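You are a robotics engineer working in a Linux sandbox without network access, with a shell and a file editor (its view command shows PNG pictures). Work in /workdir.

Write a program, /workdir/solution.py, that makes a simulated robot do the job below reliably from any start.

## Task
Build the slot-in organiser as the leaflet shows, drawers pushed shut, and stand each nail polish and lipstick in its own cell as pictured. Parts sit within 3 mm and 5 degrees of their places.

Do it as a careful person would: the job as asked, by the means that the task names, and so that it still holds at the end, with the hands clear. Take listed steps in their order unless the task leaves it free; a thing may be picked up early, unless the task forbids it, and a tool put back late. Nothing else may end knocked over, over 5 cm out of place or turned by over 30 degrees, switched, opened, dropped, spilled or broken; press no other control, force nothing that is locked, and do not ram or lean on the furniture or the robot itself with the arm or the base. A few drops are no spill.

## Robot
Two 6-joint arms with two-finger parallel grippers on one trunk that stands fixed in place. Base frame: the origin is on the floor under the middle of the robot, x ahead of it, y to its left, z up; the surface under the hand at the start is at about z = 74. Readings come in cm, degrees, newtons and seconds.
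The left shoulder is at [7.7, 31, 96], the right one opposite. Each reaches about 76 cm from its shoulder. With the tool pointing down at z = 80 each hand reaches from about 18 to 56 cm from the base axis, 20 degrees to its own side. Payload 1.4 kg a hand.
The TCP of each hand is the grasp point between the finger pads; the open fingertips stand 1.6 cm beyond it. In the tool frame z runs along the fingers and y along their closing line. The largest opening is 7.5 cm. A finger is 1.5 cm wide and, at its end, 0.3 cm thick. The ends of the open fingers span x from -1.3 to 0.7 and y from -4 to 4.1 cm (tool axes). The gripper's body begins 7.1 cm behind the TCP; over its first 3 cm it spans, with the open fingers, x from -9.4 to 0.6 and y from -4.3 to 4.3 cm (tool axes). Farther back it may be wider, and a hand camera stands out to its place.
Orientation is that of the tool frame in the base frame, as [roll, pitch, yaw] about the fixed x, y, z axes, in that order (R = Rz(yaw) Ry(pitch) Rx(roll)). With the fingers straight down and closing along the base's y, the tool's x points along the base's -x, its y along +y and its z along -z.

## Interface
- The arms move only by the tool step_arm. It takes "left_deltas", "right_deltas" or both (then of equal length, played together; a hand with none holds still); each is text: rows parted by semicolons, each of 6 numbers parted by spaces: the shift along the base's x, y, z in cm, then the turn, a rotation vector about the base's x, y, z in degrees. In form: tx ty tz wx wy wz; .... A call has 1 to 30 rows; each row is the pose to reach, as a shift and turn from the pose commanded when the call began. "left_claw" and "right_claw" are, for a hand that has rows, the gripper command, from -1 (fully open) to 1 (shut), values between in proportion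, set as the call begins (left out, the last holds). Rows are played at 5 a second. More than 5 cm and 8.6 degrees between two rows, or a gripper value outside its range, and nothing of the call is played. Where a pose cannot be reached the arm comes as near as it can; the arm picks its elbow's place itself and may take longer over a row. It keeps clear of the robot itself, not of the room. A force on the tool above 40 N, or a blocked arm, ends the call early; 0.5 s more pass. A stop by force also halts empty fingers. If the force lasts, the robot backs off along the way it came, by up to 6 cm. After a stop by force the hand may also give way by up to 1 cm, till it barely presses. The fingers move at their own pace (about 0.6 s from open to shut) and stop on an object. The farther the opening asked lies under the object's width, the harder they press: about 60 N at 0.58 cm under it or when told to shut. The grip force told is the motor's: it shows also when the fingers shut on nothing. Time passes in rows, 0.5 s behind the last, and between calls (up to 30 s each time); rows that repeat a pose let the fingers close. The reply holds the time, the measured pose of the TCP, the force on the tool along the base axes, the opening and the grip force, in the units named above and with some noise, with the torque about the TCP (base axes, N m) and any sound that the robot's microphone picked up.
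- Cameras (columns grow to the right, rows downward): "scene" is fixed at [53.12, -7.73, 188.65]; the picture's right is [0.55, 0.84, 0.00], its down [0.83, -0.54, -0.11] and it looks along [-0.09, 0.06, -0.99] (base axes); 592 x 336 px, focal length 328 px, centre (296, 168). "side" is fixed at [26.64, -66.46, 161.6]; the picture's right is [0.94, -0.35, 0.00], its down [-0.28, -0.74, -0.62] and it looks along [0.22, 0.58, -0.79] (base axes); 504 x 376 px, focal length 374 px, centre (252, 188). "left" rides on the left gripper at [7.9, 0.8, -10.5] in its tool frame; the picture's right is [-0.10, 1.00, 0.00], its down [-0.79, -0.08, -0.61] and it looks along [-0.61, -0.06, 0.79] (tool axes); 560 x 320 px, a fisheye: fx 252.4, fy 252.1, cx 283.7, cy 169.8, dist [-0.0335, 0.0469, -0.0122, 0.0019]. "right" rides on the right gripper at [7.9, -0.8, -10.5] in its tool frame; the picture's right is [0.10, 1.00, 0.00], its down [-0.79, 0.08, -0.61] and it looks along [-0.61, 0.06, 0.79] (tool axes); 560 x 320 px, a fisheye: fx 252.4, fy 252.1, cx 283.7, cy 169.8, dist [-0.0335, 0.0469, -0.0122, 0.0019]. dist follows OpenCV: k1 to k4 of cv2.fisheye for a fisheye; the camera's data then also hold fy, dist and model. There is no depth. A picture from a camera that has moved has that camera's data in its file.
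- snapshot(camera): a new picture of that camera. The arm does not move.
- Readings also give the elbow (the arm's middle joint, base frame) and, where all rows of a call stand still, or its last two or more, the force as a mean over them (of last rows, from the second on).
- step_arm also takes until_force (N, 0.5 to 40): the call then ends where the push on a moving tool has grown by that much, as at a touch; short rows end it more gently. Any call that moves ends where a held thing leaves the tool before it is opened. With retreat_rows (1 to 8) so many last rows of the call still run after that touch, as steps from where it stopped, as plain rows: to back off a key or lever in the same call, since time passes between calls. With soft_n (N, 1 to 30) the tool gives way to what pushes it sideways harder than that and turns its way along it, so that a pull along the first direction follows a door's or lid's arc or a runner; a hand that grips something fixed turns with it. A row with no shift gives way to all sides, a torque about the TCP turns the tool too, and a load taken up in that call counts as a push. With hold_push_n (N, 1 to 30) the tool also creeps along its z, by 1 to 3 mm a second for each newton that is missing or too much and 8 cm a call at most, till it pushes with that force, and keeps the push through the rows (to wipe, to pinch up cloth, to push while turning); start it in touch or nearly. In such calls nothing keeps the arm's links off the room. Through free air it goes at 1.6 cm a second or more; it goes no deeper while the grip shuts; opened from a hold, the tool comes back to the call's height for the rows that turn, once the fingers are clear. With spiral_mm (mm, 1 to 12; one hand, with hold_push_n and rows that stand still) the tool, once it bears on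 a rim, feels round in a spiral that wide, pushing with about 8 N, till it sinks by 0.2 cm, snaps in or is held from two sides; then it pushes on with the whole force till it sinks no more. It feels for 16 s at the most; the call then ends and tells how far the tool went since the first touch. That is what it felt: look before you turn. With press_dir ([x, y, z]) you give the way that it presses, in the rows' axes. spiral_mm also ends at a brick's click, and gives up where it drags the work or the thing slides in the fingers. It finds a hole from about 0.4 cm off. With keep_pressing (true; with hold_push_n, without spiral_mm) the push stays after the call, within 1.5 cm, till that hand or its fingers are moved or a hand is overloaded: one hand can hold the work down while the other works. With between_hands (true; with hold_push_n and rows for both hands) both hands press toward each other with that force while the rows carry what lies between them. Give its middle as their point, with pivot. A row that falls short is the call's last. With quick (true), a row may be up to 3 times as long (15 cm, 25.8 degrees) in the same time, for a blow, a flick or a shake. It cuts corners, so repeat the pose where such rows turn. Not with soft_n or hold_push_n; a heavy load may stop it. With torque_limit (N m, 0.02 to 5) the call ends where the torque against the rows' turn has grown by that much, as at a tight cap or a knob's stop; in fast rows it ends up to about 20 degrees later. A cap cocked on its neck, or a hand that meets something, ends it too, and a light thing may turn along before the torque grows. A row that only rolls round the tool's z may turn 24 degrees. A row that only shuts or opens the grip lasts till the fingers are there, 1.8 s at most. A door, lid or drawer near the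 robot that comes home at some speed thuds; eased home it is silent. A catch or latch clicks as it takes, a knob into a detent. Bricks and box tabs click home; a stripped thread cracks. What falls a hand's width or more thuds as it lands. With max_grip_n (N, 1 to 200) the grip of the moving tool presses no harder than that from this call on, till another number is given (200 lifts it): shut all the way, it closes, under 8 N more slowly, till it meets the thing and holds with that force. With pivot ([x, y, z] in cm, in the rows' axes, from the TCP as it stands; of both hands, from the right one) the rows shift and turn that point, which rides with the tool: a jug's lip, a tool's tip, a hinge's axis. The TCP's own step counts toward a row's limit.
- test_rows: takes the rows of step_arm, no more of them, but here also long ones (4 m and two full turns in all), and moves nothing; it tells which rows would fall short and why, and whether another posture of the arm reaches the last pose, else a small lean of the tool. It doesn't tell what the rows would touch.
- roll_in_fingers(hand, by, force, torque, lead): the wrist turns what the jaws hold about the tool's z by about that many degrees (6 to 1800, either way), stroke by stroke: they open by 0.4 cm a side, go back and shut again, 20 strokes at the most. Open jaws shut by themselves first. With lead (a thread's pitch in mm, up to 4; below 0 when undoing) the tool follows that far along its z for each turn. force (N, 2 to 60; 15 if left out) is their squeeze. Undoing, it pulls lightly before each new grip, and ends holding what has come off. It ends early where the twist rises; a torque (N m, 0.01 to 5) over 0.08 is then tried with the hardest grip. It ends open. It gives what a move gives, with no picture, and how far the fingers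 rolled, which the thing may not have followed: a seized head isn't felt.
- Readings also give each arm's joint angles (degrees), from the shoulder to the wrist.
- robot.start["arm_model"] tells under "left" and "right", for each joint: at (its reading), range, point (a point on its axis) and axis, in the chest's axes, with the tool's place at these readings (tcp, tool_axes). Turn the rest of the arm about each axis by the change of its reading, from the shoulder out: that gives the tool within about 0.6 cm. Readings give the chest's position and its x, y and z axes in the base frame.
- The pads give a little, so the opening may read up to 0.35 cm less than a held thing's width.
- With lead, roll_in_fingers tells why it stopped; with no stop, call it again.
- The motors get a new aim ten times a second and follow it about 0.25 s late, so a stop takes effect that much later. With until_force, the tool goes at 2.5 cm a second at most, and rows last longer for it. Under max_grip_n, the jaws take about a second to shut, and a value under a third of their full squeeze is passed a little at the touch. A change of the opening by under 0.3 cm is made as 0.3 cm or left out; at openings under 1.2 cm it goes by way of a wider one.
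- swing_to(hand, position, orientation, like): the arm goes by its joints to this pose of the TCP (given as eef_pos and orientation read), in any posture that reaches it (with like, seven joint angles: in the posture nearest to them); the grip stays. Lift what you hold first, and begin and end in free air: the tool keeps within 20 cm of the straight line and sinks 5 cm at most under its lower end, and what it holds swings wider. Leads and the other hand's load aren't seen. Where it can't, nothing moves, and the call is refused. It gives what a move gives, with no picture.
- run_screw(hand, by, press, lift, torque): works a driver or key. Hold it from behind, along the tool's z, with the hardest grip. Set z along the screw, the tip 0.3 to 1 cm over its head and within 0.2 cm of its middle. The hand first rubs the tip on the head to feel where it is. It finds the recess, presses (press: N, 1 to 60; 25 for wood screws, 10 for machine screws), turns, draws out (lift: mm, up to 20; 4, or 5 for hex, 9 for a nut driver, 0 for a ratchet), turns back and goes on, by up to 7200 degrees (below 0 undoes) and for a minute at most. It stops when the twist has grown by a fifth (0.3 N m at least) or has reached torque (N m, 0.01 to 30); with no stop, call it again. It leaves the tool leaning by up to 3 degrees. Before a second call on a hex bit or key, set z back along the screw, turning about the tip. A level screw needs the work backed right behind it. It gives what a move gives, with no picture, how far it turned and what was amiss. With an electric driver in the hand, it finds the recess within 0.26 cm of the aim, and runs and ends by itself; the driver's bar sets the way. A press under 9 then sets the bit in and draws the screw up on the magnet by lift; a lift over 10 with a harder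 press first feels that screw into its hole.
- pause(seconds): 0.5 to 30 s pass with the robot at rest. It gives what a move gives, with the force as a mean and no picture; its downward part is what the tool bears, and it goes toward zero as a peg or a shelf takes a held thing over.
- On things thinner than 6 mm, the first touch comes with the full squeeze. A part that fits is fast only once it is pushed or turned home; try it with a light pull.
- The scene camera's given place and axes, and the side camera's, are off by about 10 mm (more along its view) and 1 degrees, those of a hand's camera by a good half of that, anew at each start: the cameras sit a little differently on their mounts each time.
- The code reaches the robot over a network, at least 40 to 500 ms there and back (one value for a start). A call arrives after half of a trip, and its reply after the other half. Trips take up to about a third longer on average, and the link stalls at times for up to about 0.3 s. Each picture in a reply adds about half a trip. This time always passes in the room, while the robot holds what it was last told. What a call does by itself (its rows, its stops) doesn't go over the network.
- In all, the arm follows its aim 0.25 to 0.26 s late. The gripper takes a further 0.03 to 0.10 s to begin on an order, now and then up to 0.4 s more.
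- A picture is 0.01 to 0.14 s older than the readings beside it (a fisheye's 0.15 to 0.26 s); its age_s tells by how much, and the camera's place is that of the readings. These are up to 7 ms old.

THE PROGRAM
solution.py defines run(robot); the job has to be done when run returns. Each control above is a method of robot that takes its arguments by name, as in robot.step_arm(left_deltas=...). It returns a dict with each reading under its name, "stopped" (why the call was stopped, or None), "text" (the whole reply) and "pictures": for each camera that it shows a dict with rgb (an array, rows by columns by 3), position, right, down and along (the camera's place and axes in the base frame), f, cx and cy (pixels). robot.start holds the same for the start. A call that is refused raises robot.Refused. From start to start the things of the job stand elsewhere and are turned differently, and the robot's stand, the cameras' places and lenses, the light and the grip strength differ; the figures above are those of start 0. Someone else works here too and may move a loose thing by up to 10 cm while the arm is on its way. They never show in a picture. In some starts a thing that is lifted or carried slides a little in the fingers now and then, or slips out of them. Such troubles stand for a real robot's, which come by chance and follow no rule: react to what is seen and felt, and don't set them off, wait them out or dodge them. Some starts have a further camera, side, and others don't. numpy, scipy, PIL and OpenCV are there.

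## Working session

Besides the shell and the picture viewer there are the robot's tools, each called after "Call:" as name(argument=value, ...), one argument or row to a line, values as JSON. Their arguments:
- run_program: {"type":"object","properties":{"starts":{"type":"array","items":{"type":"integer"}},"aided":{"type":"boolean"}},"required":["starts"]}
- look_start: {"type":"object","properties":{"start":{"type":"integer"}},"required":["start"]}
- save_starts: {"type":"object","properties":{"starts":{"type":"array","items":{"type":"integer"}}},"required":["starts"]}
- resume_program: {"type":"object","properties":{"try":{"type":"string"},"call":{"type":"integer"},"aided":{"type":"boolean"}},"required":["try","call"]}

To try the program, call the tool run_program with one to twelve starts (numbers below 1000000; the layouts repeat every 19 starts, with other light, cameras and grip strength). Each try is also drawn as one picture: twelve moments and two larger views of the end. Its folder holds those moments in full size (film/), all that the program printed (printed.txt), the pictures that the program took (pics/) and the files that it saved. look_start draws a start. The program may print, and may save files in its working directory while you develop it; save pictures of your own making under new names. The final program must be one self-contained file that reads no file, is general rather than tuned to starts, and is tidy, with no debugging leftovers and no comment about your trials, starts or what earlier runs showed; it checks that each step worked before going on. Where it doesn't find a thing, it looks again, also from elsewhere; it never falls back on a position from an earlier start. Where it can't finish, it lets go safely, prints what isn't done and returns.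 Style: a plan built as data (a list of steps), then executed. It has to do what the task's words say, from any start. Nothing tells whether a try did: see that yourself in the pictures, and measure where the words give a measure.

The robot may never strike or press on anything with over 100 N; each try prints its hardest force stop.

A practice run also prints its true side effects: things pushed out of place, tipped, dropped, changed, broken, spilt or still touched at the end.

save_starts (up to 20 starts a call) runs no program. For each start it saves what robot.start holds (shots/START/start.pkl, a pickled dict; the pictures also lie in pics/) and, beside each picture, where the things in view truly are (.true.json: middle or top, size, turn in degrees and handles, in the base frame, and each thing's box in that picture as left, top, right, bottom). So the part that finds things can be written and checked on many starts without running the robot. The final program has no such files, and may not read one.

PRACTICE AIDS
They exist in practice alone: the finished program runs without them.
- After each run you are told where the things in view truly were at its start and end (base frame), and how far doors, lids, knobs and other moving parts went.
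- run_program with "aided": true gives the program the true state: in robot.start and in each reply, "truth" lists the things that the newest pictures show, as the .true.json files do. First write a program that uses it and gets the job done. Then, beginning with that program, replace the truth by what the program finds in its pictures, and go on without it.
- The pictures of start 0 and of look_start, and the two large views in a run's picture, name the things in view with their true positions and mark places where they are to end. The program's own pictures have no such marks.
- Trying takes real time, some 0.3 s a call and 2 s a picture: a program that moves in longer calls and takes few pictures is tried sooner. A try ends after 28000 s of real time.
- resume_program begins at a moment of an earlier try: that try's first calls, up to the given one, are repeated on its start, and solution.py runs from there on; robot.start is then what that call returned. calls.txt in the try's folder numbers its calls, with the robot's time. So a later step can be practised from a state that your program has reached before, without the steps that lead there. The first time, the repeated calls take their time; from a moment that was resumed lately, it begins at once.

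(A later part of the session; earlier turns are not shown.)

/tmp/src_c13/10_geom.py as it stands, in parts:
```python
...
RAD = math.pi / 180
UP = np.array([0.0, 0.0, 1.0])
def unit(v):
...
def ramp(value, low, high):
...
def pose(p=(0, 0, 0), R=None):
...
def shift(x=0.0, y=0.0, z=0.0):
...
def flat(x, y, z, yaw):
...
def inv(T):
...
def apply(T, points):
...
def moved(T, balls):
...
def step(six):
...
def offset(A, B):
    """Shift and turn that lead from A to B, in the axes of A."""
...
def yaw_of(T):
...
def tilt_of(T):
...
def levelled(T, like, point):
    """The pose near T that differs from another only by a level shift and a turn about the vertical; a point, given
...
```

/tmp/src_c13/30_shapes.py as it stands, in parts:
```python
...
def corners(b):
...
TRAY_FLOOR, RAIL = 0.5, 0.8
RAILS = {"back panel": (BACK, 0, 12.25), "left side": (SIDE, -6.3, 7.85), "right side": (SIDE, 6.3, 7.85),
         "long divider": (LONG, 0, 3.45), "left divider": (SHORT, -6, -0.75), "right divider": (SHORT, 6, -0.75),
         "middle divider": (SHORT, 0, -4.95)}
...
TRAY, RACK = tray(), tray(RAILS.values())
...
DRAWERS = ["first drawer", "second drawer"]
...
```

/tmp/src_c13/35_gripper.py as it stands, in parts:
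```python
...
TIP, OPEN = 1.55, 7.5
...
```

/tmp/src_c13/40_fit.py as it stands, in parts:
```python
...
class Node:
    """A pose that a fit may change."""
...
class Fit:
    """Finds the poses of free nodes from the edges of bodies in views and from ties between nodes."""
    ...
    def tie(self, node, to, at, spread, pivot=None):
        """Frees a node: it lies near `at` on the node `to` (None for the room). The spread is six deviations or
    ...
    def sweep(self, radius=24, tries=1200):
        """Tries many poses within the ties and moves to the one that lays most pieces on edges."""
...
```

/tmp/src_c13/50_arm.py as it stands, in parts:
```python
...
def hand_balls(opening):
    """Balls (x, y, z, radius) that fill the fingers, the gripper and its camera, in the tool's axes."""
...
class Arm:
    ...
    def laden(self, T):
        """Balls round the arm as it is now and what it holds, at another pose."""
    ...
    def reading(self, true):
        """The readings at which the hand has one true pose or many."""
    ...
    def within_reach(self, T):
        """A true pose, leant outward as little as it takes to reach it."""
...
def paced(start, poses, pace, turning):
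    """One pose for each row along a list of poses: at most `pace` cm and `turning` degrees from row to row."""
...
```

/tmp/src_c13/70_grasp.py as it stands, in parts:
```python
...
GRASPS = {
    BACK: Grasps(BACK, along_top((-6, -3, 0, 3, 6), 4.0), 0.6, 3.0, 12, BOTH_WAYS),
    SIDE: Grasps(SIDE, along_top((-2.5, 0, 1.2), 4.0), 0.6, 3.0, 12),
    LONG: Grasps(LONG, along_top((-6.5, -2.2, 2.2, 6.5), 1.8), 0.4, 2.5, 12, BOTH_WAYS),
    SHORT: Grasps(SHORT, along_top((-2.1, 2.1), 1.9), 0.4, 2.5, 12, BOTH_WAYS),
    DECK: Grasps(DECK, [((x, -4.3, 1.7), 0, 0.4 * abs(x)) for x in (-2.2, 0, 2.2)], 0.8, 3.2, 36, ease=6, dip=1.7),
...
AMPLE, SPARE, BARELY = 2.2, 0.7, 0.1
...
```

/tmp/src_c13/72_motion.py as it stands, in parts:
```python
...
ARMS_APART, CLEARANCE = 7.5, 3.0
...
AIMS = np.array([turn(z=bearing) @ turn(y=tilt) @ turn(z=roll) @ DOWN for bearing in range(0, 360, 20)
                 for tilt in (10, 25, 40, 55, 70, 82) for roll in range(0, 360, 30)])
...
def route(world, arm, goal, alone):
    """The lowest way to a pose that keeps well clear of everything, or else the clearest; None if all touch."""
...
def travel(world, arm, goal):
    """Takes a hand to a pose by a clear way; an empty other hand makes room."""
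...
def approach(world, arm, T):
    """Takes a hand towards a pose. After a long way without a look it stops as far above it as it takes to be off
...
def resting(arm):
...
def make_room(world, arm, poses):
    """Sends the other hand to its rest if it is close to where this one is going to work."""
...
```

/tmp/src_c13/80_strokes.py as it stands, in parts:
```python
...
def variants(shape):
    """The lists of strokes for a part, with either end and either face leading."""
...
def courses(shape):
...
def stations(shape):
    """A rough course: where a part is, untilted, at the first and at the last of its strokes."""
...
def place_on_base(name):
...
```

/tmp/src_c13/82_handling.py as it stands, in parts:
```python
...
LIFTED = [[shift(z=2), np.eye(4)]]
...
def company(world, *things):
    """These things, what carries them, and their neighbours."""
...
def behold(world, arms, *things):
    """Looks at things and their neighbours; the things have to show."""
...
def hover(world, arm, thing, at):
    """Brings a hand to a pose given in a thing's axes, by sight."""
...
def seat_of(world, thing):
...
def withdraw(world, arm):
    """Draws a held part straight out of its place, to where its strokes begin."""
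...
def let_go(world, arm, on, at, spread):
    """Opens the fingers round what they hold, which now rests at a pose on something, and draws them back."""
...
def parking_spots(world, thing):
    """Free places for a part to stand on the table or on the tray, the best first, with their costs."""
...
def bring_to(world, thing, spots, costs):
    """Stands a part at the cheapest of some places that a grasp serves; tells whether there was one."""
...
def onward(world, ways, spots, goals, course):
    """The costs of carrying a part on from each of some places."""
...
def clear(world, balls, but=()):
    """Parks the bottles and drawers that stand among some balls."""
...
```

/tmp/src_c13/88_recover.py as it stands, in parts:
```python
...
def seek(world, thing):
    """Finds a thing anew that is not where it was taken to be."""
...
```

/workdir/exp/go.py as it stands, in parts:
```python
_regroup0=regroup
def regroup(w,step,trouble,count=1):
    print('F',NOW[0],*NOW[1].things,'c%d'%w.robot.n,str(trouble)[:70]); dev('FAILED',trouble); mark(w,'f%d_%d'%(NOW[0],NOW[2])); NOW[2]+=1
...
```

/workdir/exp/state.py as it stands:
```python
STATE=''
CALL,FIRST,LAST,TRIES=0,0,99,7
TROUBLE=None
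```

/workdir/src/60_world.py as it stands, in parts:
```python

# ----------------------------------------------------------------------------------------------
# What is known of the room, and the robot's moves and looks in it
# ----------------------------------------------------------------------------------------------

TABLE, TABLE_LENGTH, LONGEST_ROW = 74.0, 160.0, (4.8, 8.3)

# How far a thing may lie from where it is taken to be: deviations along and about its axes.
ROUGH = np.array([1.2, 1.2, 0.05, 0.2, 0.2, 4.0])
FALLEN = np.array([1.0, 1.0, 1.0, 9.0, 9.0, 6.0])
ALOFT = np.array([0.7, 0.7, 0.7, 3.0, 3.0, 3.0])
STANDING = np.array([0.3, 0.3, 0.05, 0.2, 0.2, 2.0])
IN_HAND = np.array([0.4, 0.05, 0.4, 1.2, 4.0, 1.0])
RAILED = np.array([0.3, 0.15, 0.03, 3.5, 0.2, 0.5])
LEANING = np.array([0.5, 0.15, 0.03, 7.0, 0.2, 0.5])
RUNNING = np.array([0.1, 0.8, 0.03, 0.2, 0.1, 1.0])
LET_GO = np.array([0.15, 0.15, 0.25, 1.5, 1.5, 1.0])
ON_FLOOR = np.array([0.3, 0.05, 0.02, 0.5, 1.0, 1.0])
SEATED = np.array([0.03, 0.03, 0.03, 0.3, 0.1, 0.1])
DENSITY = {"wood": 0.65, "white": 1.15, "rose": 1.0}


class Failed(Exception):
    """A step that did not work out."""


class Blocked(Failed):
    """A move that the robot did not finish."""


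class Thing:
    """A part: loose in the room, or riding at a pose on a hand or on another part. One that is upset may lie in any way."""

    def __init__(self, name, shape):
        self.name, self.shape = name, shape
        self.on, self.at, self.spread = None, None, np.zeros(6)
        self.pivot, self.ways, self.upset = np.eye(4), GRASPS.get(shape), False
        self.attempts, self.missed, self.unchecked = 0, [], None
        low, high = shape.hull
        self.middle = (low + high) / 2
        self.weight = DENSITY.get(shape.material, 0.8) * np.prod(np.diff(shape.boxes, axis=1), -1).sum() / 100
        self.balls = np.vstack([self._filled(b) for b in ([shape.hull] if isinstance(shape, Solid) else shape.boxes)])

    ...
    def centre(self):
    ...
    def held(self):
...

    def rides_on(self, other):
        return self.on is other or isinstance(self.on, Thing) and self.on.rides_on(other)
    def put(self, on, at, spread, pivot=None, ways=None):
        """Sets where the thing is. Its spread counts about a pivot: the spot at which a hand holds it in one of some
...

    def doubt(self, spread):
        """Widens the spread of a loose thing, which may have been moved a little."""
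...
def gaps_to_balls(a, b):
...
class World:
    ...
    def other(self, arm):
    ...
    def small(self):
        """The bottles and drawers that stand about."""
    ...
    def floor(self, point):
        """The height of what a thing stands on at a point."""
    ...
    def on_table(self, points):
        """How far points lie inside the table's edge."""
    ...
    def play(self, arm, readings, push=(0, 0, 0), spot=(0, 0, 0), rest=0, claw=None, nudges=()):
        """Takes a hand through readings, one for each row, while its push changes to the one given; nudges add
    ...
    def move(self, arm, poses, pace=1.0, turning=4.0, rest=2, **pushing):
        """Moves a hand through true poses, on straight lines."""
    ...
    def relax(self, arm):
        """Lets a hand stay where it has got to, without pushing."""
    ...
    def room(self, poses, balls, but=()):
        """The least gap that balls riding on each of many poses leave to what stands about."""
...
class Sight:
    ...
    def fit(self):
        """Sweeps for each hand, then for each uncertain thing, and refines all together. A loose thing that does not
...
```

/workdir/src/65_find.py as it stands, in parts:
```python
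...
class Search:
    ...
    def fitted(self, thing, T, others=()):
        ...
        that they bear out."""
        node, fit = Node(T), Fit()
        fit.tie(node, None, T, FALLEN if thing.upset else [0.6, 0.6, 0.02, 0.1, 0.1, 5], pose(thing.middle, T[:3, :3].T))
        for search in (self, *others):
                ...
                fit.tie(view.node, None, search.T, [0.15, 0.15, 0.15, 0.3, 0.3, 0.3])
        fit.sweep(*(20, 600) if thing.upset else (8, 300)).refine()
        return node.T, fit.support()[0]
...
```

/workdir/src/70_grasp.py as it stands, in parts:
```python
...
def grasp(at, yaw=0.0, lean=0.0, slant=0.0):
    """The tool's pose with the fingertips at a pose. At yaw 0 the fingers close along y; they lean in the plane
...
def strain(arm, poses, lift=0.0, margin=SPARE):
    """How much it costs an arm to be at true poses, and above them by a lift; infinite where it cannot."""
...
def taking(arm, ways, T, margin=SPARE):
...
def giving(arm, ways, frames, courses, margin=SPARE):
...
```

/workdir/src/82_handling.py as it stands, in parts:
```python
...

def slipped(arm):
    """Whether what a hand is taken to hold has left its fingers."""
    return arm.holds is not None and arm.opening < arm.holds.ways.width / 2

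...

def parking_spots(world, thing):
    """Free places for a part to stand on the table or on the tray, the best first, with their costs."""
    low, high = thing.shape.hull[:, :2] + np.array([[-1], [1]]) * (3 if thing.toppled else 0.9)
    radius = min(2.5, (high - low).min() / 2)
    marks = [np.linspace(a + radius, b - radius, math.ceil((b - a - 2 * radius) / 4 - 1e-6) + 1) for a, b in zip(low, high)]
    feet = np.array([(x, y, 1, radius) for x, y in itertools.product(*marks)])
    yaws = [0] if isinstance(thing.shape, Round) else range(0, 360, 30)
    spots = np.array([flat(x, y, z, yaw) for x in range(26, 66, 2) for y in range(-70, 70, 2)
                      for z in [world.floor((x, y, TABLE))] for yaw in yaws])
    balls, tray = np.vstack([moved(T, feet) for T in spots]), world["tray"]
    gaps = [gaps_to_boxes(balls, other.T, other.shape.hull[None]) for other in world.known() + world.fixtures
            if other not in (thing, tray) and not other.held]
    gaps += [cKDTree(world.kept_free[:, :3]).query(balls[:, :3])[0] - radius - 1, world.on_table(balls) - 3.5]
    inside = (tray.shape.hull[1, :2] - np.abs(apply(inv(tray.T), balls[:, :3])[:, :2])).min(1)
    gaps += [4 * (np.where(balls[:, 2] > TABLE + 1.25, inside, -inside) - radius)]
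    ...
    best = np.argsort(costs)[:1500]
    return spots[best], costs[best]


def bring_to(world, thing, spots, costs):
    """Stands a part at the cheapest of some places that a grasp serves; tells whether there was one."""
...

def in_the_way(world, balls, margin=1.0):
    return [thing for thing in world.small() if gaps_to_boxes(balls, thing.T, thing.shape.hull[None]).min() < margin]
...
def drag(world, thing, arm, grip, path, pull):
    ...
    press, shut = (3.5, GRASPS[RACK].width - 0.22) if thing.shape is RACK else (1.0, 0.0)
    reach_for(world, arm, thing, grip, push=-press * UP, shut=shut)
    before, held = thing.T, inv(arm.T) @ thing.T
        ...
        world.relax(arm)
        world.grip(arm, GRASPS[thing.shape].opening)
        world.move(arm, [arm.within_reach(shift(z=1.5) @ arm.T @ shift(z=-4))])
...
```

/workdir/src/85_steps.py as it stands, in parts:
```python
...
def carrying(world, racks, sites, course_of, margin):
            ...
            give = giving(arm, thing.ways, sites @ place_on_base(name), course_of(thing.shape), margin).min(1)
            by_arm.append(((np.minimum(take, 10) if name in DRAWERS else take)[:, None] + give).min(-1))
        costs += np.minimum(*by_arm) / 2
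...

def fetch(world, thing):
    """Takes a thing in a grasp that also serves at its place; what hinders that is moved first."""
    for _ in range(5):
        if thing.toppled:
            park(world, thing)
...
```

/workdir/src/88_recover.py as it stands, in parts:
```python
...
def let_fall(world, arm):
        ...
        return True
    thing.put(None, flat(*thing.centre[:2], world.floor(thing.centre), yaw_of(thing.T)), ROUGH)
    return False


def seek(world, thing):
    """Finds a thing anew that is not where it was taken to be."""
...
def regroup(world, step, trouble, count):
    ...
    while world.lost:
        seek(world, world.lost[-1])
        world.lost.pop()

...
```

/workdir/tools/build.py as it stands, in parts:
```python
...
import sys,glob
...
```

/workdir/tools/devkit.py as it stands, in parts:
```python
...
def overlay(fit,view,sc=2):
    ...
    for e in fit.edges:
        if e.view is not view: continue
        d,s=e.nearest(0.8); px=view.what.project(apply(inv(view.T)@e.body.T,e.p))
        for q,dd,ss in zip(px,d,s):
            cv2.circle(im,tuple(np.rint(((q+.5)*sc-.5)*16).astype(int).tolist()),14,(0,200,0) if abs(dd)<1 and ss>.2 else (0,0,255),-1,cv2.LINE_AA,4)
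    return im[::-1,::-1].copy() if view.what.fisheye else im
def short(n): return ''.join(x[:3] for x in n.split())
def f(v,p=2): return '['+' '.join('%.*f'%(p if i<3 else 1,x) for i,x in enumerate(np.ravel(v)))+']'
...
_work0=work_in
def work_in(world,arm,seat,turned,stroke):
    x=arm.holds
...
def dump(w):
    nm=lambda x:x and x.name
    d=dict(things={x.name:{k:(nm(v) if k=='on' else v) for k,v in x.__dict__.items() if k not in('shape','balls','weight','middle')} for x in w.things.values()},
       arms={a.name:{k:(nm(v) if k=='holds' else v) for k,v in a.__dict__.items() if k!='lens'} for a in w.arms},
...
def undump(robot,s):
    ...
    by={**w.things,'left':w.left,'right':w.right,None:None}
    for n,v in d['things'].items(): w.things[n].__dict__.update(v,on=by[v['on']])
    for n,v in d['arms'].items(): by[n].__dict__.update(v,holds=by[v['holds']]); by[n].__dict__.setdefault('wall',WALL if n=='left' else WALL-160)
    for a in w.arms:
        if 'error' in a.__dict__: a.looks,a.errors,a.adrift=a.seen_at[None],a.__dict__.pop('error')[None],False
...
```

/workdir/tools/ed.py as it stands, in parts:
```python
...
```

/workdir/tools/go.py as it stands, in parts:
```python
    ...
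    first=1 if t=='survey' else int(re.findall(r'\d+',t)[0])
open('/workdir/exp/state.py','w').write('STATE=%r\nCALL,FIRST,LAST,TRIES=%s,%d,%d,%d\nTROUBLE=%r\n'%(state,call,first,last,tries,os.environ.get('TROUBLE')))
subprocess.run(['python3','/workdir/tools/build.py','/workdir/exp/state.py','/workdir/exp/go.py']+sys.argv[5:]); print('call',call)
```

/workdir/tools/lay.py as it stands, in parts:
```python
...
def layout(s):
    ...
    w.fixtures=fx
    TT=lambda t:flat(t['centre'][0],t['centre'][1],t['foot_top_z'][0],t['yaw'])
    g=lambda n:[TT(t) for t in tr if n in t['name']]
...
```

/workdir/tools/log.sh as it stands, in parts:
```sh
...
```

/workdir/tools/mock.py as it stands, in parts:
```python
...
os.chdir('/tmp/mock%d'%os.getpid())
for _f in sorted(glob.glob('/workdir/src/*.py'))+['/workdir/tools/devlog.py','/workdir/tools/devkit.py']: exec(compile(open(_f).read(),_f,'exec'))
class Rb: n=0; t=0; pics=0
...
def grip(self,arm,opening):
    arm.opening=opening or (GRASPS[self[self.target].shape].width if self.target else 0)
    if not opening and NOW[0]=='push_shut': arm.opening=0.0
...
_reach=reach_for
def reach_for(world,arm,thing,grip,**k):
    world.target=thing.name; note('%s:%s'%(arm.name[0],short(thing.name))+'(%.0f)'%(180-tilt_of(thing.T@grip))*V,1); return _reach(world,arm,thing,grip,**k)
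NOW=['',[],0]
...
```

```bash
cd /workdir && cat > /tmp/e2.py <<'E'
exec(open('/workdir/tools/ed.py').read())
sub('60_world','    def doubt(self, spread):','    def unsettle(self, spread):')
sub('60_world','self.attempts, self.missed, self.unchecked = 0, [], None','self.attempts, self.losses, self.missed, self.unchecked = 0, 0, [], None')
sub('60_world','''    def rides_on(self, other):''','''    def stands(self, T):
        """Whether the thing is a bottle that is upright at a pose."""
        return isinstance(self.shape, Round) and tilt_of(T) < 1

    def rides_on(self, other):''')
sub('65_find','''        node, fit = Node(T), Fit()
        fit.tie(node, None, T, FALLEN if thing.upset else''','''        node, fit, free = Node(T), Fit(), thing.upset and not thing.stands(T)
        fit.tie(node, None, T, FALLEN if free else''')
sub('65_find','fit.sweep(*(20, 600) if thing.upset else (8, 300))','fit.sweep(*(20, 600) if free else (8, 300))')
sub('75_survey','''            continue
        poses, shares''','''            continue
        if thing.stands(T):
            thing.upset = False
            thing.put(None, T, ROUGH)
            return True
        poses, shares''')
between('82_handling','def reach_for(','def slipped','''def reach_for(world, arm, thing, ways, grip, up=UP, press=0.0, shut=0.0):
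    """Brings the open fingers round a thing from one of its sides, to a grip, both given in its axes; presses them down
    with so many newtons and shuts them. Gives the hand's pose before they shut."""
    top = (corners(thing.shape.hull) @ up).max()
    if thing.shape is RACK:
        top = TRAY_FLOOR + (3 if world["middle divider"].on is thing else RAIL)
    closing = unit(grip[:3, 1] - up * (grip[:3, 1] @ up))
    back = unit(closing * (grip[:3, 2] @ closing) - grip[:3, 2])
    depth = (top - apply(grip, TIP * UP) @ up + 0.5) / (back @ up) + 0.3
    make_room(world, arm, [thing.T @ grip])
    approach(world, arm, shift(z=1.5) @ thing.T @ pose((depth + 2.5) * back) @ grip)
    thing.unsettle(STANDING)
    behold(world, [arm], thing)
    world.grip(arm, ways.opening)
    for aside in (0, 0.2, -0.2):
        hover(world, arm, thing, pose(depth * back + aside * closing) @ grip)
        poses = [thing.T @ pose(far * back + aside * closing) @ grip for far in (depth - 0.6, 0)]
        above = thing.T[:3, :3] @ up
        world.move(arm, poses, 0.6, push=-press * above, spot=TIP * UP)
        before = arm.T
        if (arm.read - arm.aim)[:3, 3] @ above < 0.45 + 0.3 * (depth > 1.8 and press > 0):
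            world.grip(arm, shut)
            if -min(0.45, ways.width * 0.6) < arm.opening - ways.width < 0.35 + 0.8 * abs(grip[:3, 1] @ up):
                return before
            world.grip(arm, ways.opening)
        world.move(arm, [pose(thing.T[:3, :3] @ back * depth) @ arm.T])
        thing.unsettle(STANDING)
        thing.spread = np.maximum(thing.spread, LEANING * (thing.on is world["rack"]))
    thing.missed.append(grip)
    raise Failed(f"the fingers did not shut on the {thing.name}")


def seize(world, thing, hold):
    """Shuts a hand on a thing, which it then holds."""
    arm, ways = hold.arm, hold.ways
    grip, at = hold.take @ ways.taken[hold.index, hold.slant], ways.spots[hold.index]
    press = 1.5 * (thing.upset and ways is not GRASPS[thing.shape])
    before = reach_for(world, arm, thing, ways, grip, (hold.take @ at)[:3, 2], press)
    miss = offset(thing.T @ grip, before) * (1, 0, 1, 0, 1, 0)
    thing.put(arm, inv(ways.held[hold.index] @ step(miss)), IN_HAND, at, ways)
    arm.holds = thing


def pick(world, thing, hold):
    """Takes a thing and draws it clear of what it stood on or in."""
    seated = thing.rides_on(world["base"])
    seize(world, thing, hold)
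    if seated:
        withdraw(world, hold.arm)
    else:
        world.move(hold.arm, [pose(0.9 * ((thing.T @ thing.pivot)[:3, 2] + UP)) @ hold.arm.T], 0.5)


''')
sub('82_handling',' + 0.3 * (depth > 1.8 and press > 0):',':')
sub('82_handling','arm.opening < arm.holds.ways.width / 2','arm.opening < arm.holds.ways.width * 0.4')
between('82_handling','def parking_spots(','    balls, tray = ','''def parking_spots(world, thing):
    """Free places for a part on the table or on the tray, the best first, with their costs. The spot at which it is held
    faces up."""
    stance = resting_on(thing, pose(R=thing.pivot[:3, :3].T))
    outline = apply(stance, corners(thing.shape.hull))[:, :2]
    margin = 0.9 if tilt_of(stance) < 1 else 3.0
    low, high = outline.min(0) - margin, outline.max(0) + margin
    radius = min(2.5, (high - low).min() / 2)
    marks = [np.linspace(a + radius, b - radius, math.ceil((b - a - 2 * radius) / 4 - 1e-6) + 1) for a, b in zip(low, high)]
    feet = np.array([(x, y, 1, radius) for x, y in itertools.product(*marks)])
    yaws = [0] if thing.stands(stance) else range(0, 360, 30)
    spots = np.array([flat(x, y, z, yaw) for x in range(26, 66, 2) for y in range(-70, 70, 2)
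                      for z in [world.floor((x, y, TABLE))] for yaw in yaws])
''')
sub('82_handling','    return spots[best], costs[best]','    return spots[best] @ stance, costs[best]')
between('82_handling','def bring_to(','def in_the_way','''def onward(world, thing, spots):
    """The costs of carrying a part on from each of some places to where it belongs."""
    ways, goal = GRASPS[thing.shape], world.site @ place_on_base(thing.name)
    costs = [giving(arm, ways, spots, LIFTED).min(1) + giving(arm, ways, goal, stations(thing.shape)).min(0) + ways.costs
             for arm in world.arms]
    return np.minimum(np.min(costs, (0, 2)), 12 + 0.2 * np.linalg.norm(spots[:, :3, 3] - goal[:3, 3], axis=1))


def park(world, thing):
    """Sets a part down at a free place from which it can be taken to where it belongs."""
    if thing.upset:
        take_up(world, thing)
    ways, (spots, costs) = thing.ways, parking_spots(world, thing)
    costs += onward(world, thing, spots)
    if thing.held:
        poses = spots[:, None] @ ways.turns @ inv(thing.at)
        now = crowding(world, strain(thing.on, poses, 2), poses, ways.width + 1.2, [thing])
        spots, costs = spots @ ways.turns[now.argmin(1)], costs + now.min(1)
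    else:
        costs += np.min([giving(arm, ways, spots, LIFTED).min(1) + taking(arm, ways, thing.T).min((0, 2)) + ways.costs
                         for arm in world.arms], (0, 2))
    for T in spots[np.argsort(costs)[:min(8, np.isfinite(costs).sum())]]:
        hold = None if thing.held else choose(world, thing, T, LIFTED)
        if hold:
            pick(world, thing, hold)
        if thing.held:
            return set_down(world, thing.on, T @ hold.give if hold else T)
    raise Failed(f"no free place for the {thing.name}")


def set_down(world, arm, T):
    thing = arm.holds
    approach(world, arm, shift(z=2) @ T @ inv(thing.at))
    world.look([arm], company(world, thing)).adopt()
    world.move(arm, [shift(z=0.4) @ T @ inv(thing.at)], 0.6)
    world.move(arm, [T @ inv(thing.at)], 0.15, push=-1.5 * UP)
    world.relax(arm)
    thing.upset = tilt_of(T) > 1
    let_go(world, arm, None, levelled(thing.T, T, thing.middle), ROUGH / 2)
    behold(world, [arm], thing)


''')
sub('82_handling','reach_for(world, arm, thing, grip, push=-press * UP, shut=shut)','reach_for(world, arm, thing, thing.ways, grip, UP, press, shut)')
sub('82_handling','world.grip(arm, GRASPS[thing.shape].opening)','world.grip(arm, thing.ways.opening)')
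open('/workdir/src/83_rescue.py','w').write('''

# ----------------------------------------------------------------------------------------------
# Taking up what has fallen
# ----------------------------------------------------------------------------------------------

MEETINGS = np.vstack([shift(x, y, z) @ AIMS for x in (35, 43) for y in range(-20, 21, 8) for z in (87, 93, 100)])


def hand_at(T, hold):
    """Balls round the hand as it comes to take a thing that stands at T."""
    grip = T @ hold.take @ hold.ways.taken[hold.index, hold.slant]
    return np.vstack([moved(grip @ shift(z=-back), hand_balls(hold.ways.opening)) for back in (0, 3, 6)])


def take_up(world, thing):
    """Takes up a thing that lies in any way. What hinders that is moved first, or else the thing is drawn out."""
    for _ in range(4):
        hold = choose_rescue(world, thing, thing.T)
        if hold:
            return pick(world, thing, hold)
        hold = choose_rescue(world, thing, thing.T, world.small())
        if hold:
            clear(world, hand_at(thing.T, hold), but=[thing])
        else:
            draw_out(world, thing)
    raise Failed(f"the {thing.name} cannot be taken up")


def slides(world, thing):
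    """Free ways to slide a thing along and across itself, with one corner at most: the shifts at their steps."""
    along = unit(thing.T[:3, 2 if isinstance(thing.shape, Round) else 0] * (1, 1, 0))
    strides, but = 2.5 * np.array([along, np.cross(UP, along)]), [thing] + world.small()
    least = min(0.0, world.room(thing.T[None], thing.balls, but)[0]) - 0.25

    def onwards(way, stride):
        for _ in range(9):
            way = way + [way[-1] + stride]
            T = pose(way[-1]) @ thing.T
            if world.room(T[None], thing.balls, but)[0] < least or world.on_table(apply(T, thing.middle)) < 6:
                return
            yield way

    for first, second in (strides, strides[::-1]):
        for way in [*onwards([np.zeros(3)], first), *onwards([np.zeros(3)], -first)]:
            yield from [way, *onwards(way, second), *onwards(way, -second)]


def draw_out(world, thing):
    """Presses the shut fingertips on a thing that lies and slides it to where it can be taken up."""
    top = pose(thing.centre + np.ptp(thing.shape.hull, axis=0).min() / 2 * UP)
    tips = np.array([grasp(top @ shift(z=0.65 * math.sin(lean * RAD)), yaw, side * lean)
                     for yaw in range(0, 360, 30) for lean in (0, 15, 30, 45) for side in (-1, 1)])
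    plans = []
    for way in sorted(slides(world, thing), key=len):
        if len(plans) > 12:
            break
        hold = choose_rescue(world, thing, pose(way[-1]) @ thing.T, world.small())
        poses = np.array([pose(at) @ tips for at in way])
        for arm in world.arms if hold else ():
            costs = crowding(world, strain(arm, poses, 2), shift(z=0.5) @ poses, 0.0, [thing] + world.small()).max(0)
            costs += 4 * (1 + tips[:, 2, 2]) + shyness(thing, inv(thing.T) @ tips)
            if np.isfinite(costs.min()):
                plans.append((hold.cost + costs.min() + 0.6 * len(way), arm, tips[costs.argmin()], way))
    if not plans:
        raise Failed(f"the {thing.name} lies out of reach")
    _, arm, T, way = min(plans, key=lambda plan: plan[0])
    swept = np.vstack([moved(T, hand_balls(0.0)), moved(thing.T, thing.balls)])
    clear(world, np.vstack([moved(pose(at), swept) for at in way]), but=[thing])
    at, sinking = inv(thing.T) @ T, min(1.0, top[2, 3] - TABLE - 0.5)
    approach(world, arm, shift(z=5) @ T)
    behold(world, [arm], thing)
    world.grip(arm, 0)
    hover(world, arm, thing, inv(thing.T) @ shift(z=1.5) @ thing.T @ at)
    T = thing.T @ at
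    world.move(arm, [T], 0.4, push=-4.5 * UP, spot=TIP * UP)
    thing.missed.append(at)
    world.lost.append(thing)
    for k in range(1, len(way)):
        world.move(arm, [pose(way[k] - sinking * k / len(way) * UP) @ T], 0.7, rest=0,
                   push=way[k] - way[k - 1] - 4.5 * UP, spot=TIP * UP)
    world.relax(arm)
    thing.put(None, pose((arm.T - T)[:3, 3]) @ thing.T, FALLEN)
    world.move(arm, [arm.within_reach(shift(z=4) @ arm.T)])
    locate(world, thing)
    world.lost.remove(thing)


def padded(opening):
    """Balls round a hand with half of the room that the robot keeps between its hands."""
    balls = hand_balls(opening)
    return np.c_[balls[:, :3], balls[:, 3] + np.where(balls[:, 3] > 1.5, 2.75, 1.0)]


def handovers(world, thing):
    """Ways for the other hand to take over a held thing, the best first. A grasp that does not serve at the thing's
    place is a step to one that does."""
    taker, standard, holds = world.other(thing.on), GRASPS[thing.shape], []
    first = moved(inv(thing.at), padded(thing.ways.width + 0.6))
    for ways in [standard] + RESCUES[thing.shape]:
        grips, second = ways.turns[:, None] @ ways.held, padded(ways.opening)
        second = np.vstack([second, second - (0, 0, 4, 0)])
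        gaps = np.array([[gaps_to_balls(moved(T, second), first).min() for T in row] for row in grips])
        take = np.full(gaps.shape + ways.slant_costs.shape[1:], np.inf)
        take[..., take.shape[2] // 2] = np.where(gaps > -0.6, 3 * ramp(gaps, 1.5, -0.6) + shyness(thing, grips), np.inf)
        give = np.full(gaps.shape, 25.0)
        if ways is standard:
            give = giving(taker, ways, seat_of(world, thing), courses(thing.shape))
            give = crowding(world, give, seat_of(world, thing) @ grips, ways.width + 1.2, [thing])
            give = np.minimum(give, 30 if thing.name in RAILS else 12)
        for _ in range(3):
            holds.append(cheapest(taker, ways, take, give))
            take[:, max(0, holds[-1].index - 2):holds[-1].index + 3] = np.inf
    return sorted((hold for hold in holds if np.isfinite(hold.cost)), key=lambda hold: hold.cost)


def meeting(world, thing, hold):
    """The pose at which a hand offers what it holds to the other, or None."""
    giver, taker = thing.on, hold.arm
    offers = MEETINGS @ inv(thing.at @ hold.take @ hold.ways.held[hold.index])
    costs = sum(strain(arm, poses @ shift(z=-back), margin=1.5) for back in (0, 7)
                for arm, poses in ((giver, offers), (taker, MEETINGS)))
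    over_base = ramp(np.linalg.norm(MEETINGS[:, :2, 3] - world["base"].centre[:2], axis=1), 16, 8)
    costs += 0.08 * MEETINGS[:, 2, 3] + 2 * over_base + np.random.default_rng(thing.losses).uniform(0, 0.5, len(costs))
    for k in np.argsort(costs)[:min(600, np.isfinite(costs).sum())]:
        a = giver.laden(offers[k])
        b = np.vstack([taker.balls(MEETINGS[k] @ shift(z=-back), OPEN) for back in (0, 7)])
        links = min(gaps_to_balls(a[a[:, 3] > 4], b).min(), gaps_to_balls(b[b[:, 3] > 4], a).min())
        if links > 9.5 and world.gaps(np.vstack([a, b])).min() > CLEARANCE:
            return offers[k]
    return None


def hand_over(world, thing):
    """Passes a held thing to the other hand; where that cannot be done, lays it down."""
    giver, width = thing.on, thing.ways.width
    for hold in handovers(world, thing):
        offer = meeting(world, thing, hold)
        if offer is not None:
            break
    else:
        return park(world, thing)
    travel(world, giver, offer)
    thing.spread = np.maximum(thing.spread, IN_HAND.max() * np.array([0.05, 0.05, 0.05, 1, 1, 0.25]))
    behold(world, [giver], thing)
    thing.spread = ALOFT
    seize(world, thing, hold)
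    giver.holds = None
    world.grip(giver, width + 1.2)
    world.move(giver, [giver.T @ shift(z=-7)], 0.8)
''')
sub('83_rescue','    thing.spread = np.maximum(thing.spread, IN_HAND.max() * np.array([0.05, 0.05, 0.05, 1, 1, 0.25]))\n','    thing.spread = PINCHED\n')
sub('60_world','RAILED = ','PINCHED = np.array([0.4, 0.15, 0.3, 4.0, 5.0, 1.5])\nRAILED = ')
between('85_steps','def fetch(world, thing):','def work_in','''def take(world, thing):
    """Takes a thing, if it can in a grasp that also serves at its place, or else moves what hinders that."""
    carry = functools.partial(choose, world, thing, seat_of(world, thing), courses(thing.shape))
    hold = carry() or thing not in world.small() and carry(margin=BARELY)
    if hold:
        return pick(world, thing, hold)
    if thing.upset:
        return take_up(world, thing)
    hold = carry(but=world.small())
    if hold:
        there = moved(seat_of(world, thing) @ hold.give @ hold.ways.held[hold.index], hand_balls(hold.ways.opening))
        clear(world, np.vstack([hand_at(thing.T, hold), there]), but=[thing])
    elif thing in world.small():
        park(world, thing)
    else:
        choose_site(world)
        set_base(world, world["base"])
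        draw_near(world, world["rack"])


def stroke_choices(world, thing):
    """The lists of strokes, with the turn of a held part, that the arm can play; those with the most room first."""
    ways, seat, choices = thing.ways, seat_of(world, thing), []
    for strokes, turned in itertools.product(variants(thing.shape), ways.turns if ways is GRASPS[thing.shape] else ()):
        poses = np.array([seat @ stroke.at @ turned @ inv(thing.at) for stroke in strokes])
        cost = crowding(world, 3 * strain(thing.on, poses, margin=BARELY), poses, ways.width + 1.2, [thing]).max()
        lever = np.linalg.norm(apply(turned, thing.pivot[:3, 3])[:2] - np.array(strokes[2].spot)[:2])
        choices.append((cost + 0.05 * lever, strokes, turned))
    choices = sorted((choice for choice in choices if np.isfinite(choice[0])), key=lambda choice: choice[0])
    return [choice[1:] for choice in choices if np.allclose(choice[2], choices[0][2])]


def fetch(world, thing):
    """Gets a thing into a grasp that serves at its place. Gives the strokes and the turn to try there."""
    for _ in range(9):
        choices = thing.held and stroke_choices(world, thing)
        if choices:
            thing.attempts += 1
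            return choices[(thing.attempts - 1) % len(choices)]
        if not thing.held:
            take(world, thing)
        elif thing.name in RAILS or thing.ways is not GRASPS[thing.shape]:
            hand_over(world, thing)
        else:
            park(world, thing)
    raise Failed(f"the {thing.name} cannot be carried to its place")


''')
sub('85_steps','''    fetch(world, thing)
    arm = thing.on
    strokes, turned = best_strokes(world, arm, thing)
''','''    strokes, turned = fetch(world, thing)
    arm = thing.on
''')
sub('85_steps','''(np.minimum(take, 10) if name in DRAWERS else take)''','''(np.minimum(take, 10) if name in DRAWERS or thing.upset else take)''')
sub('88_recover','''    thing.put(None, flat(*thing.centre[:2], world.floor(thing.centre), yaw_of(thing.T)), ROUGH)
''','''    thing.upset = True
    thing.put(None, flat(*thing.centre[:2], world.floor(thing.centre), yaw_of(thing.T)), FALLEN)
''')
between('88_recover','def seek(world, thing):','def regroup','''def seek(world, thing, loose):
    """Finds a thing anew that is not where it was taken to be; one that may be loose, when lost again, in any pose."""
    thing.losses += 1
    if loose and thing.losses > 1 and not thing.held:
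        thing.upset, thing.unchecked = True, None
        thing.put(None, thing.T, FALLEN)
    if thing.on is world["rack"]:
        thing.put(thing.on, shift(*RAILS[thing.name][1:], TRAY_FLOOR), LEANING)
    while isinstance(thing.on, Thing):
        thing = thing.on
    if thing.held:
        thing.spread = 1.5 * IN_HAND
    else:
        thing.upset |= isinstance(thing.shape, Round)
        locate(world, thing)


''')
sub('88_recover','        seek(world, world.lost[-1])\n','        seek(world, world.lost[-1], step.action is fit_in and world.lost[-1].name in step.things)\n')
# dev tools
sub('tools/devkit.py',"if k not in('shape','balls','weight','middle')}","if k not in('shape','balls','weight','middle','ways')}|{'wi':([GRASPS.get(x.shape)]+RESCUES.get(x.shape,[])).index(x.ways)}")
sub('tools/devkit.py',"    for n,v in d['things'].items(): w.things[n].__dict__.update(v,on=by[v['on']])\n","    for n,v in d['things'].items():\n        x=w.things[n]; x.__dict__.update(v,on=by[v['on']]); x.ways=([GRASPS.get(x.shape)]+RESCUES.get(x.shape,[]))[v.get('wi',0)]\n")
sub('tools/mock.py',"def reach_for(world,arm,thing,grip,**k):","def reach_for(world,arm,thing,ways,grip,*a,**k):")
sub('tools/mock.py',"    world.target=thing.name; note(","    world.target=thing.name; world.tw=ways.width; note(")
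sub('tools/mock.py',"return _reach(world,arm,thing,grip,**k)","return _reach(world,arm,thing,ways,grip,*a,**k)")
sub('tools/mock.py',"(GRASPS[self[self.target].shape].width if self.target else 0)","(self.tw if self.target else 0)")
E
python3 /tmp/e2.py && cat >> tools/devkit.py <<'E'
_take0,_ho0,_draw0,_exam0,_seize0=take_up,hand_over,draw_out,examine,seize
def told(x,w):
    out='%s c%s yaw %.0f tilt %.0f'%(short(x.name),f(x.centre,1),yaw_of(x.T),tilt_of(x.T)); key=x.name.split()[-1] if 'back' not in x.name else 'back'
    cand=[t for t in truth_list(w.robot.last) if key in t['name'] and 'centre' in t]
    if cand:
        t=min(cand,key=lambda t:np.linalg.norm(x.centre-t['centre'])); z=apply(x.T,corners(x.shape.hull))[:,2]
        out+=' err%s true yaw %s tilt %s z %.1f-%.1f/%s'%(f(x.centre-t['centre'],1),t.get('yaw'),t.get('tilt'),z.min(),z.max(),t.get('foot_top_z'))
    return out
def examine(w,x):
    r=_exam0(w,x); dev('  EXAMINED',r,told(x,w)); return r
def draw_out(w,x): dev('  DRAW_OUT'); return _draw0(w,x)
def hand_over(w,x): dev('  HAND_OVER'); return _ho0(w,x)
def seize(w,x,h):
    dev('  SEIZE',h.arm.name,'ways %d cost %.1f'%(([GRASPS[x.shape]]+RESCUES[x.shape]).index(h.ways),h.cost),f(h.ways.spots[h.index][:3,3],1),'tool tilt %.0f'%(180-tilt_of(x.T@h.take@h.ways.taken[h.index,h.slant]))); return _seize0(w,x,h)
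E
time python3 tools/mock.py st/3/s.txt st/12/s.txt 2>&1 | tail -5 | cut -c1-400
```

```text
3 calls 282 pics 189 t 942 cpu 26 1:site(40,-6|-105) pull 0.0
12 calls 318 pics 207 t 1065 cpu 29 1:site(44,2|-90) pull 13.5 | 2:r:secdra r:bas | 3:l:pinlip l:purlip l:rac
real	0m56.071s
user	0m56.027s
sys	0m1.082s
```

```bash
cd /workdir && cat > exp/drop.py <<'E'

_travel0=travel; DROPPED=set()
def travel(world,arm,goal):
    x=arm.holds
    if not x or x.name in DROPPED or not any(k in x.name for k in DROP): return _travel0(world,arm,goal)
    DROPPED.add(x.name); other=world.other(arm)
    poses=route(world,arm,goal,alone=not other.holds and not resting(other)); make_room(world,arm,poses)
    rows=paced(arm.aim,[arm.reading(T) for T in poses],3.0,7.0)
    rng=np.random.default_rng(int(abs(arm.read[0,3])*1000)); k=min(len(rows)-3,int(rng.choice([2,3,3,4,4,5,6,8,11])))
    world.play(arm,rows[:k]); dev('  DROP',x.name,k,f(x.centre,1)); print('DROP',x.name,'c%d'%world.robot.n)
    world.play(arm,rows[k:k+3],claw=float(1-2*(x.ways.width+1.0)/7.55)); world.grip(arm,0); arm.adrift=True
    raise Blocked('dropped')
E
python3 - <<'E'
exec(open('/workdir/tools/ed.py').read())
sub('tools/go.py',"TROUBLE=%r\\n'%(state,call,first,last,tries,os.environ.get('TROUBLE'))","TROUBLE=%r\\nDROP=%r\\n'%(state,call,first,last,tries,os.environ.get('TROUBLE'),[x for x in os.environ.get('DROP','').split(',') if x])")
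sub('tools/go.py',"'/workdir/exp/go.py']+","'/workdir/exp/go.py','/workdir/exp/drop.py']+")
E
TROUBLE="x" python3 tools/go.py 7 4 029_start48 f6_0; tools/log.sh 029_start48 6 all | head -3 | cut -c1-100; cat > /tmp/fix.py <<'E'
E
grep -c . runs/029_start48/calls.txt
```

```text
3247 lines
call 120
## 6 fit_in right side 0
    c111 t258 l n20 at[53.4 30.4 86.7] off[0.05 0.01 0.13 0.1 -0.1 -0.0] F[1 1 0] w1.81/0
  L112 0.2s l[-0.06 0.01 -0.13 -0.9 0.5 0.1] | rigsid 0.90/51 rac 0.88/48 londiv 0.95/58 
137
```

Call:
resume_program(
  try="029_start48",
  call=120,
  aided=true,
)

```text
start 48: the program ran to its end; ended at 516 s after 88 calls; force stops 0; side effects: org side2 is still touched; picture: runs/033_start48/film.png
truly, at the start (base frame, cm): organiser base middle [50.3, -4.4, 75.0], turned -7.0 degrees; back panel middle [68.7, 31.5, 77.5], turned -90.0 degrees; side panel middle [64.3, 37.8, 77.5], turned -90.0 degrees; side panel middle [64.3, 25.2, 77.5], turned -90.0 degrees; small drawer middle [53.7, -28.0, 76.7], turned -92.0 degrees; small drawer middle [53.4, -40.0, 76.7], turned -92.0 degrees; top deck middle [66.4, -34.3, 76.2], turned -92.0 degrees; long divider middle [59.9, 31.5, 76.0], turned -90.0 degrees; short divider middle [55.7, 37.5, 76.0], turned -90.0 degrees; short divider middle [55.7, 25.5, 76.0], turned -90.0 degrees; short divider middle [51.5, 31.5, 76.0], turned -90.0 degrees; teal nail polish middle [44.9, -36.6, 78.5], turned -92.0 degrees; yellow nail polish middle [45.2, -25.0, 78.5], turned -92.0 degrees; blue nail polish middle [44.7, -42.4, 78.5], turned -92.0 degrees; green nail polish middle [45.0, -30.8, 78.5], turned -92.0 degrees; red lipstick middle [44.3, 28.3, 78.2], turned 106.0 degrees
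truly, at the end (base frame, cm): organiser base middle [42.4, 2.6, 75.0], turned -90.0 degrees; back panel middle [46.1, 2.4, 83.2], turned 90.0 degrees; side panel middle [42.4, 11.2, 83.2], turned 0.0 degrees; side panel middle [42.6, -6.6, 83.8], turned 0.0 degrees; small drawer middle [53.7, -28.0, 76.7], turned -92.0 degrees; small drawer middle [53.4, -40.0, 76.7], turned -92.0 degrees; top deck middle [66.4, -34.3, 76.2], turned -92.0 degrees; long divider middle [49.8, 30.9, 76.0], turned -89.0 degrees; short divider middle [45.6, 36.9, 76.0], turned -89.0 degrees; short divider middle [45.8, 24.9, 76.0], turned -89.0 degrees; short divider middle [41.5, 30.8, 76.0], turned -89.0 degrees; teal nail polish middle [44.9, -36.6, 78.5], turned -92.0 degrees; yellow nail polish middle [45.2, -25.0, 78.5], turned -92.0 degrees; blue nail polish middle [44.7, -42.4, 78.5], turned -92.0 degrees; green nail polish middle [45.0, -30.8, 78.5], turned -92.0 degrees; red lipstick middle [34.4, 27.5, 78.2], turned 107.0 degrees
F 6 right side c120 x
F 6 right side c130 the right side is not where it was
F 6 right side c136 the right side is not where it was
F 6 right side c149 the right side is not where it was
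GAVE UP 6 the right side did not go home
```

```bash
cd /workdir && tools/log.sh 033_start48 6 | grep -v "find right side\|facing\|stroke spot" | cut -c1-170 | head -70
```

```text
## 6 fit_in right side 0
FAILED x
== f6_0 call 120 cpu 2
## 6 fit_in right side 1
  L123 0.2s l[0.16 0.09 -0.03 -0.1 0.1 0.2] | rigsid 0.14/72 bacpan 0.98/56 lefsid 0.96/66 
     truth rigsid err[-0.73 -2.84 1.12] yaw -61.2/-88 tilt 5.1/90 bacpan err[-0.07 0.02 -0.04] yaw -89.1/90 tilt 0.3/0
  L123w 0.4s l[0.18 0.10 -0.04 -0.0 0.1 0.2] | rigsid 0.15/73 bacpan 0.98/56 lefsid 0.96/66 
     truth rigsid err[-0.67 -3.03 1.28] yaw -60.2/-88 tilt 6.0/90 bacpan err[-0.07 0.02 -0.04] yaw -89.1/90 tilt 0.3/0
  L126 0.2s l[-0.25 -0.03 0.29 1.9 0.9 0.5] | rac 0.87/59 lefsid 0.98/27 bas 0.97/50 
     truth lefsid err[-0.20 -0.07 -0.04] yaw 0.8/0 tilt 0.2/0
  L128 0.2s l[-0.23 -0.09 0.04 0.0 0.9 0.4] | rac 0.70/47 londiv 0.91/47 bas 0.77/63 
     truth londiv err[-0.49 -0.02 -0.03] yaw -88.7/-89 tilt 5.7/9
  EXAMINED True rigsid c[49.5 16.3 74.8] yaw -180 tilt 81 err[-1.9 -1.6 -1.3] true yaw -88.0 tilt 90 z 73.8-75.8/[74.0, 78.2]
  SEIZE left ways 1 cost 9.3 [-3.8 -0.1 3.0] tool tilt 17
  L130 0.3s l[0.13 0.22 -0.00 0.1 0.7 0.1] | rigsid 0.35/119 rac 0.74/32 bas 0.84/58 
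     truth rigsid err[-0.33 -1.69 -1.16] yaw -179.7/-88 tilt 77.8/90
FAILED the right side is not where it was
== f6_1 call 130 cpu 8
## 6 fit_in right side 2
  L132 0.2s l[0.25 -0.15 -0.12 2.1 -0.7 0.7] | rac 0.73/56 londiv 0.97/38 rigdiv 1.00/28 
     truth londiv err[-0.42 -0.04 -0.02] yaw -88.8/-89 tilt 6.1/9
  L134 0.2s r[-0.23 -0.28 0.56 1.0 0.4 0.3] | lefsid 0.81/38 bas 0.90/169 rac 0.92/21 
     truth lefsid err[-0.16 -0.10 -0.04] yaw 0.7/0 tilt 0.2/0 bas err[-0.04 -0.11 -0.01] yaw -89.3/-90 tilt 0.2/0
  EXAMINED True rigsid c[28.6 -6.4 74.2] yaw -179 tilt 91 err[-14.1 -17.9 -3.6] true yaw 0.0 tilt 0 z 73.7-74.6/[74.8, 80.8]
  SEIZE right ways 1 cost 6.5 [2.2 0.2 3.0] tool tilt 10
  L136 0.2s r[-0.56 0.32 0.44 0.3 -0.9 0.2] | rigsid 0.62/115 bas 0.80/67 bacpan 0.86/6 
     truth rigsid err[-16.19 -18.71 -1.64] yaw -178.9/0 tilt 90.5/0 bas err[-0.03 -0.12 -0.01] yaw -89.2/-90 tilt 0.2/0
FAILED the right side is not where it was
== f6_2 call 136 cpu 13
## 6 fit_in right side 3
  L138 0.2s r[-0.42 -0.45 0.20 0.7 -0.2 -0.3] | bas 0.97/110 bacpan 0.85/31 lefsid 0.75/15 
     truth bas err[-0.05 -0.10 -0.00] yaw -89.2/-90 tilt 0.2/0 bacpan err[-0.05 -0.05 -0.01] yaw -89.2/90 tilt 0.2/0
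  L140 0.2s l[-0.10 -0.13 -0.16 0.9 -1.6 1.0] | bas 0.97/92 bacpan 0.94/4 tra 0.47/9 
     truth bas err[-0.04 -0.10 -0.00] yaw -89.1/-90 tilt 0.2/0 bacpan err[-0.04 -0.04 -0.01] yaw -89.1/90 tilt 0.1/0
  EXAMINED False rigsid c[28.6 -6.4 74.2] yaw -179 tilt 91 err[-14.1 -17.9 -3.6] true yaw 0.0 tilt 0 z 73.7-74.6/[74.8, 80.8]
  L145 0.2s l[-0.11 -0.01 -0.17 0.4 -0.2 -0.2] | rac 0.75/60 londiv 0.98/38 rigdiv 1.00/15 
     truth londiv err[-0.43 0.00 -0.02] yaw -88.8/-89 tilt 6.3/9
  L147 0.2s r[0.00 -0.03 0.08 0.2 -0.0 -0.1] | lefsid 0.83/39 bas 0.90/175 rac 0.90/21 
     truth lefsid err[-0.16 -0.09 -0.03] yaw 0.8/0 tilt 0.2/0 bas err[-0.03 -0.10 -0.00] yaw -89.2/-90 tilt 0.2/0
  EXAMINED True rigsid c[51.7 18.1 75.2] yaw -92 tilt 97 err[0.3 0.2 -0.9] true yaw -88.0 tilt 90 z 73.5-76.8/[74.0, 78.2]
  SEIZE left ways 1 cost 3.2 [-3.8 0.2 3.0] tool tilt 8
  L149 0.1s l[-0.00 -0.09 -0.11 -0.2 0.6 -0.4] | rigsid 0.52/95 rac 0.94/49 londiv 0.85/63 
     truth rigsid err[-0.17 0.48 -0.60] yaw -88.9/-88 tilt 96.1/90
FAILED the right side is not where it was
== f6_3 call 149 cpu 21
## 6 fit_in right side 4
  L153 0.2s l[-0.02 -0.01 0.07 1.1 0.9 -0.0] | rac 0.62/55 londiv 0.99/57 rigdiv 1.00/41 
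     truth londiv err[-0.38 -0.03 -0.02] yaw -88.8/-89 tilt 7.7/9
  L155 0.2s l[-0.14 -0.11 -0.14 -0.9 -0.7 0.7] | rac 0.80/55 londiv 0.94/25 bas 0.83/117 
     truth londiv err[-0.42 0.02 -0.02] yaw -88.7/-89 tilt 8.6/9
  EXAMINED True rigsid c[51.1 17.8 76.0] yaw -88 tilt 90 err[-0.3 -0.1 -0.1] true yaw -88.0 tilt 90 z 73.9-78.1/[74.0, 78.2]
  SEIZE left ways 1 cost 2.0 [-3.8 -0.9 3.0] tool tilt 14
  L157 0.2s l[-0.02 0.17 0.21 1.0 -0.1 -0.4] | rigsid 0.93/105 rac 0.80/47 londiv 1.00/45 
     truth rigsid err[-0.30 -0.03 0.03] yaw -87.4/-88 tilt 90.1/90
  L159 0.1s l[-0.12 -0.07 -0.00 0.1 0.0 0.2] | rigsid 0.93/123 rac 0.85/46 londiv 0.86/84 
     truth rigsid err[-0.28 -0.01 0.02] yaw -87.3/-88 tilt 90.2/90
  HAND_OVER
  L164 0.2s l[0.72 0.26 0.43 -0.6 1.5 2.0] | rigsid 0.68/92 bas 0.99/46 yelpol 0.87/31 grip[0.19 -0.02 -0.13 -0.9 1.2 0.3]
     truth rigsid err[0.18 -0.23 0.07] yaw -100.2/-100 tilt 115.2/116 bas err[-0.08 -0.18 0.00] yaw -88.9/-90 tilt 0.1/0
  SEIZE right ways 2 cost 25.0 [4.0 0.0 3.0] tool tilt 56
  L166 0.3s r[0.02 -0.87 -0.27 -0.6 0.6 -0.2] | rigsid 0.76/44 bas 0.76/68 yelpol 0.97/66 grip[-0.17 -0.09 0.13 0.8 -0.2 -0.0]
     truth rigsid err[0.14 -0.22 -0.15] yaw -100.4/-101 tilt 116.1/116 bas err[-0.06 -0.21 -0.00] yaw -89.0/-90 tilt 0.1/0
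  L169 0.2s r[-0.04 0.15 -0.05 -0.1 0.0 0.1] | rigsid 0.70/54 bas 0.73/75 yelpol 0.98/75 grip[-0.10 -0.07 -0.05 0.2 0.0 0.1]
     truth rigsid err[0.21 -0.18 -0.27] yaw -100.5/-101 tilt 116.2/116 bas err[-0.05 -0.27 -0.02] yaw -89.0/-90 tilt 0.1/0
  HAND_OVER
  L176 0.2s r[-0.22 0.08 -0.66 0.2 0.0 0.1] | rigsid 0.98/45 bas 0.95/116 tra 0.96/12 grip[0.13 0.01 -0.13 -0.0 1.3 -0.2]
     truth rigsid err[0.07 -0.27 0.15] yaw -114.0/-115 tilt 48.4/48 yelpol err[0.14 -0.09 -0.08] yaw -0.0/-92 tilt 0.0/0
  SEIZE left ways 0 cost 3.2 [-2.5 0.0 4.0] tool tilt 69
  L178 0.2s l[-0.12 0.01 0.24 -1.2 0.3 0.6] | rigsid 0.91/63 yelpol 1.00/13 tra 1.00/3 grip[-0.16 0.09 0.07 -0.2 0.3 0.5]
     truth rigsid err[0.12 -0.22 0.10] yaw -113.1/-115 tilt 47.9/48 yelpol err[0.21 -0.07 -0.08] yaw -0.0/-92 tilt 0.0/0
```

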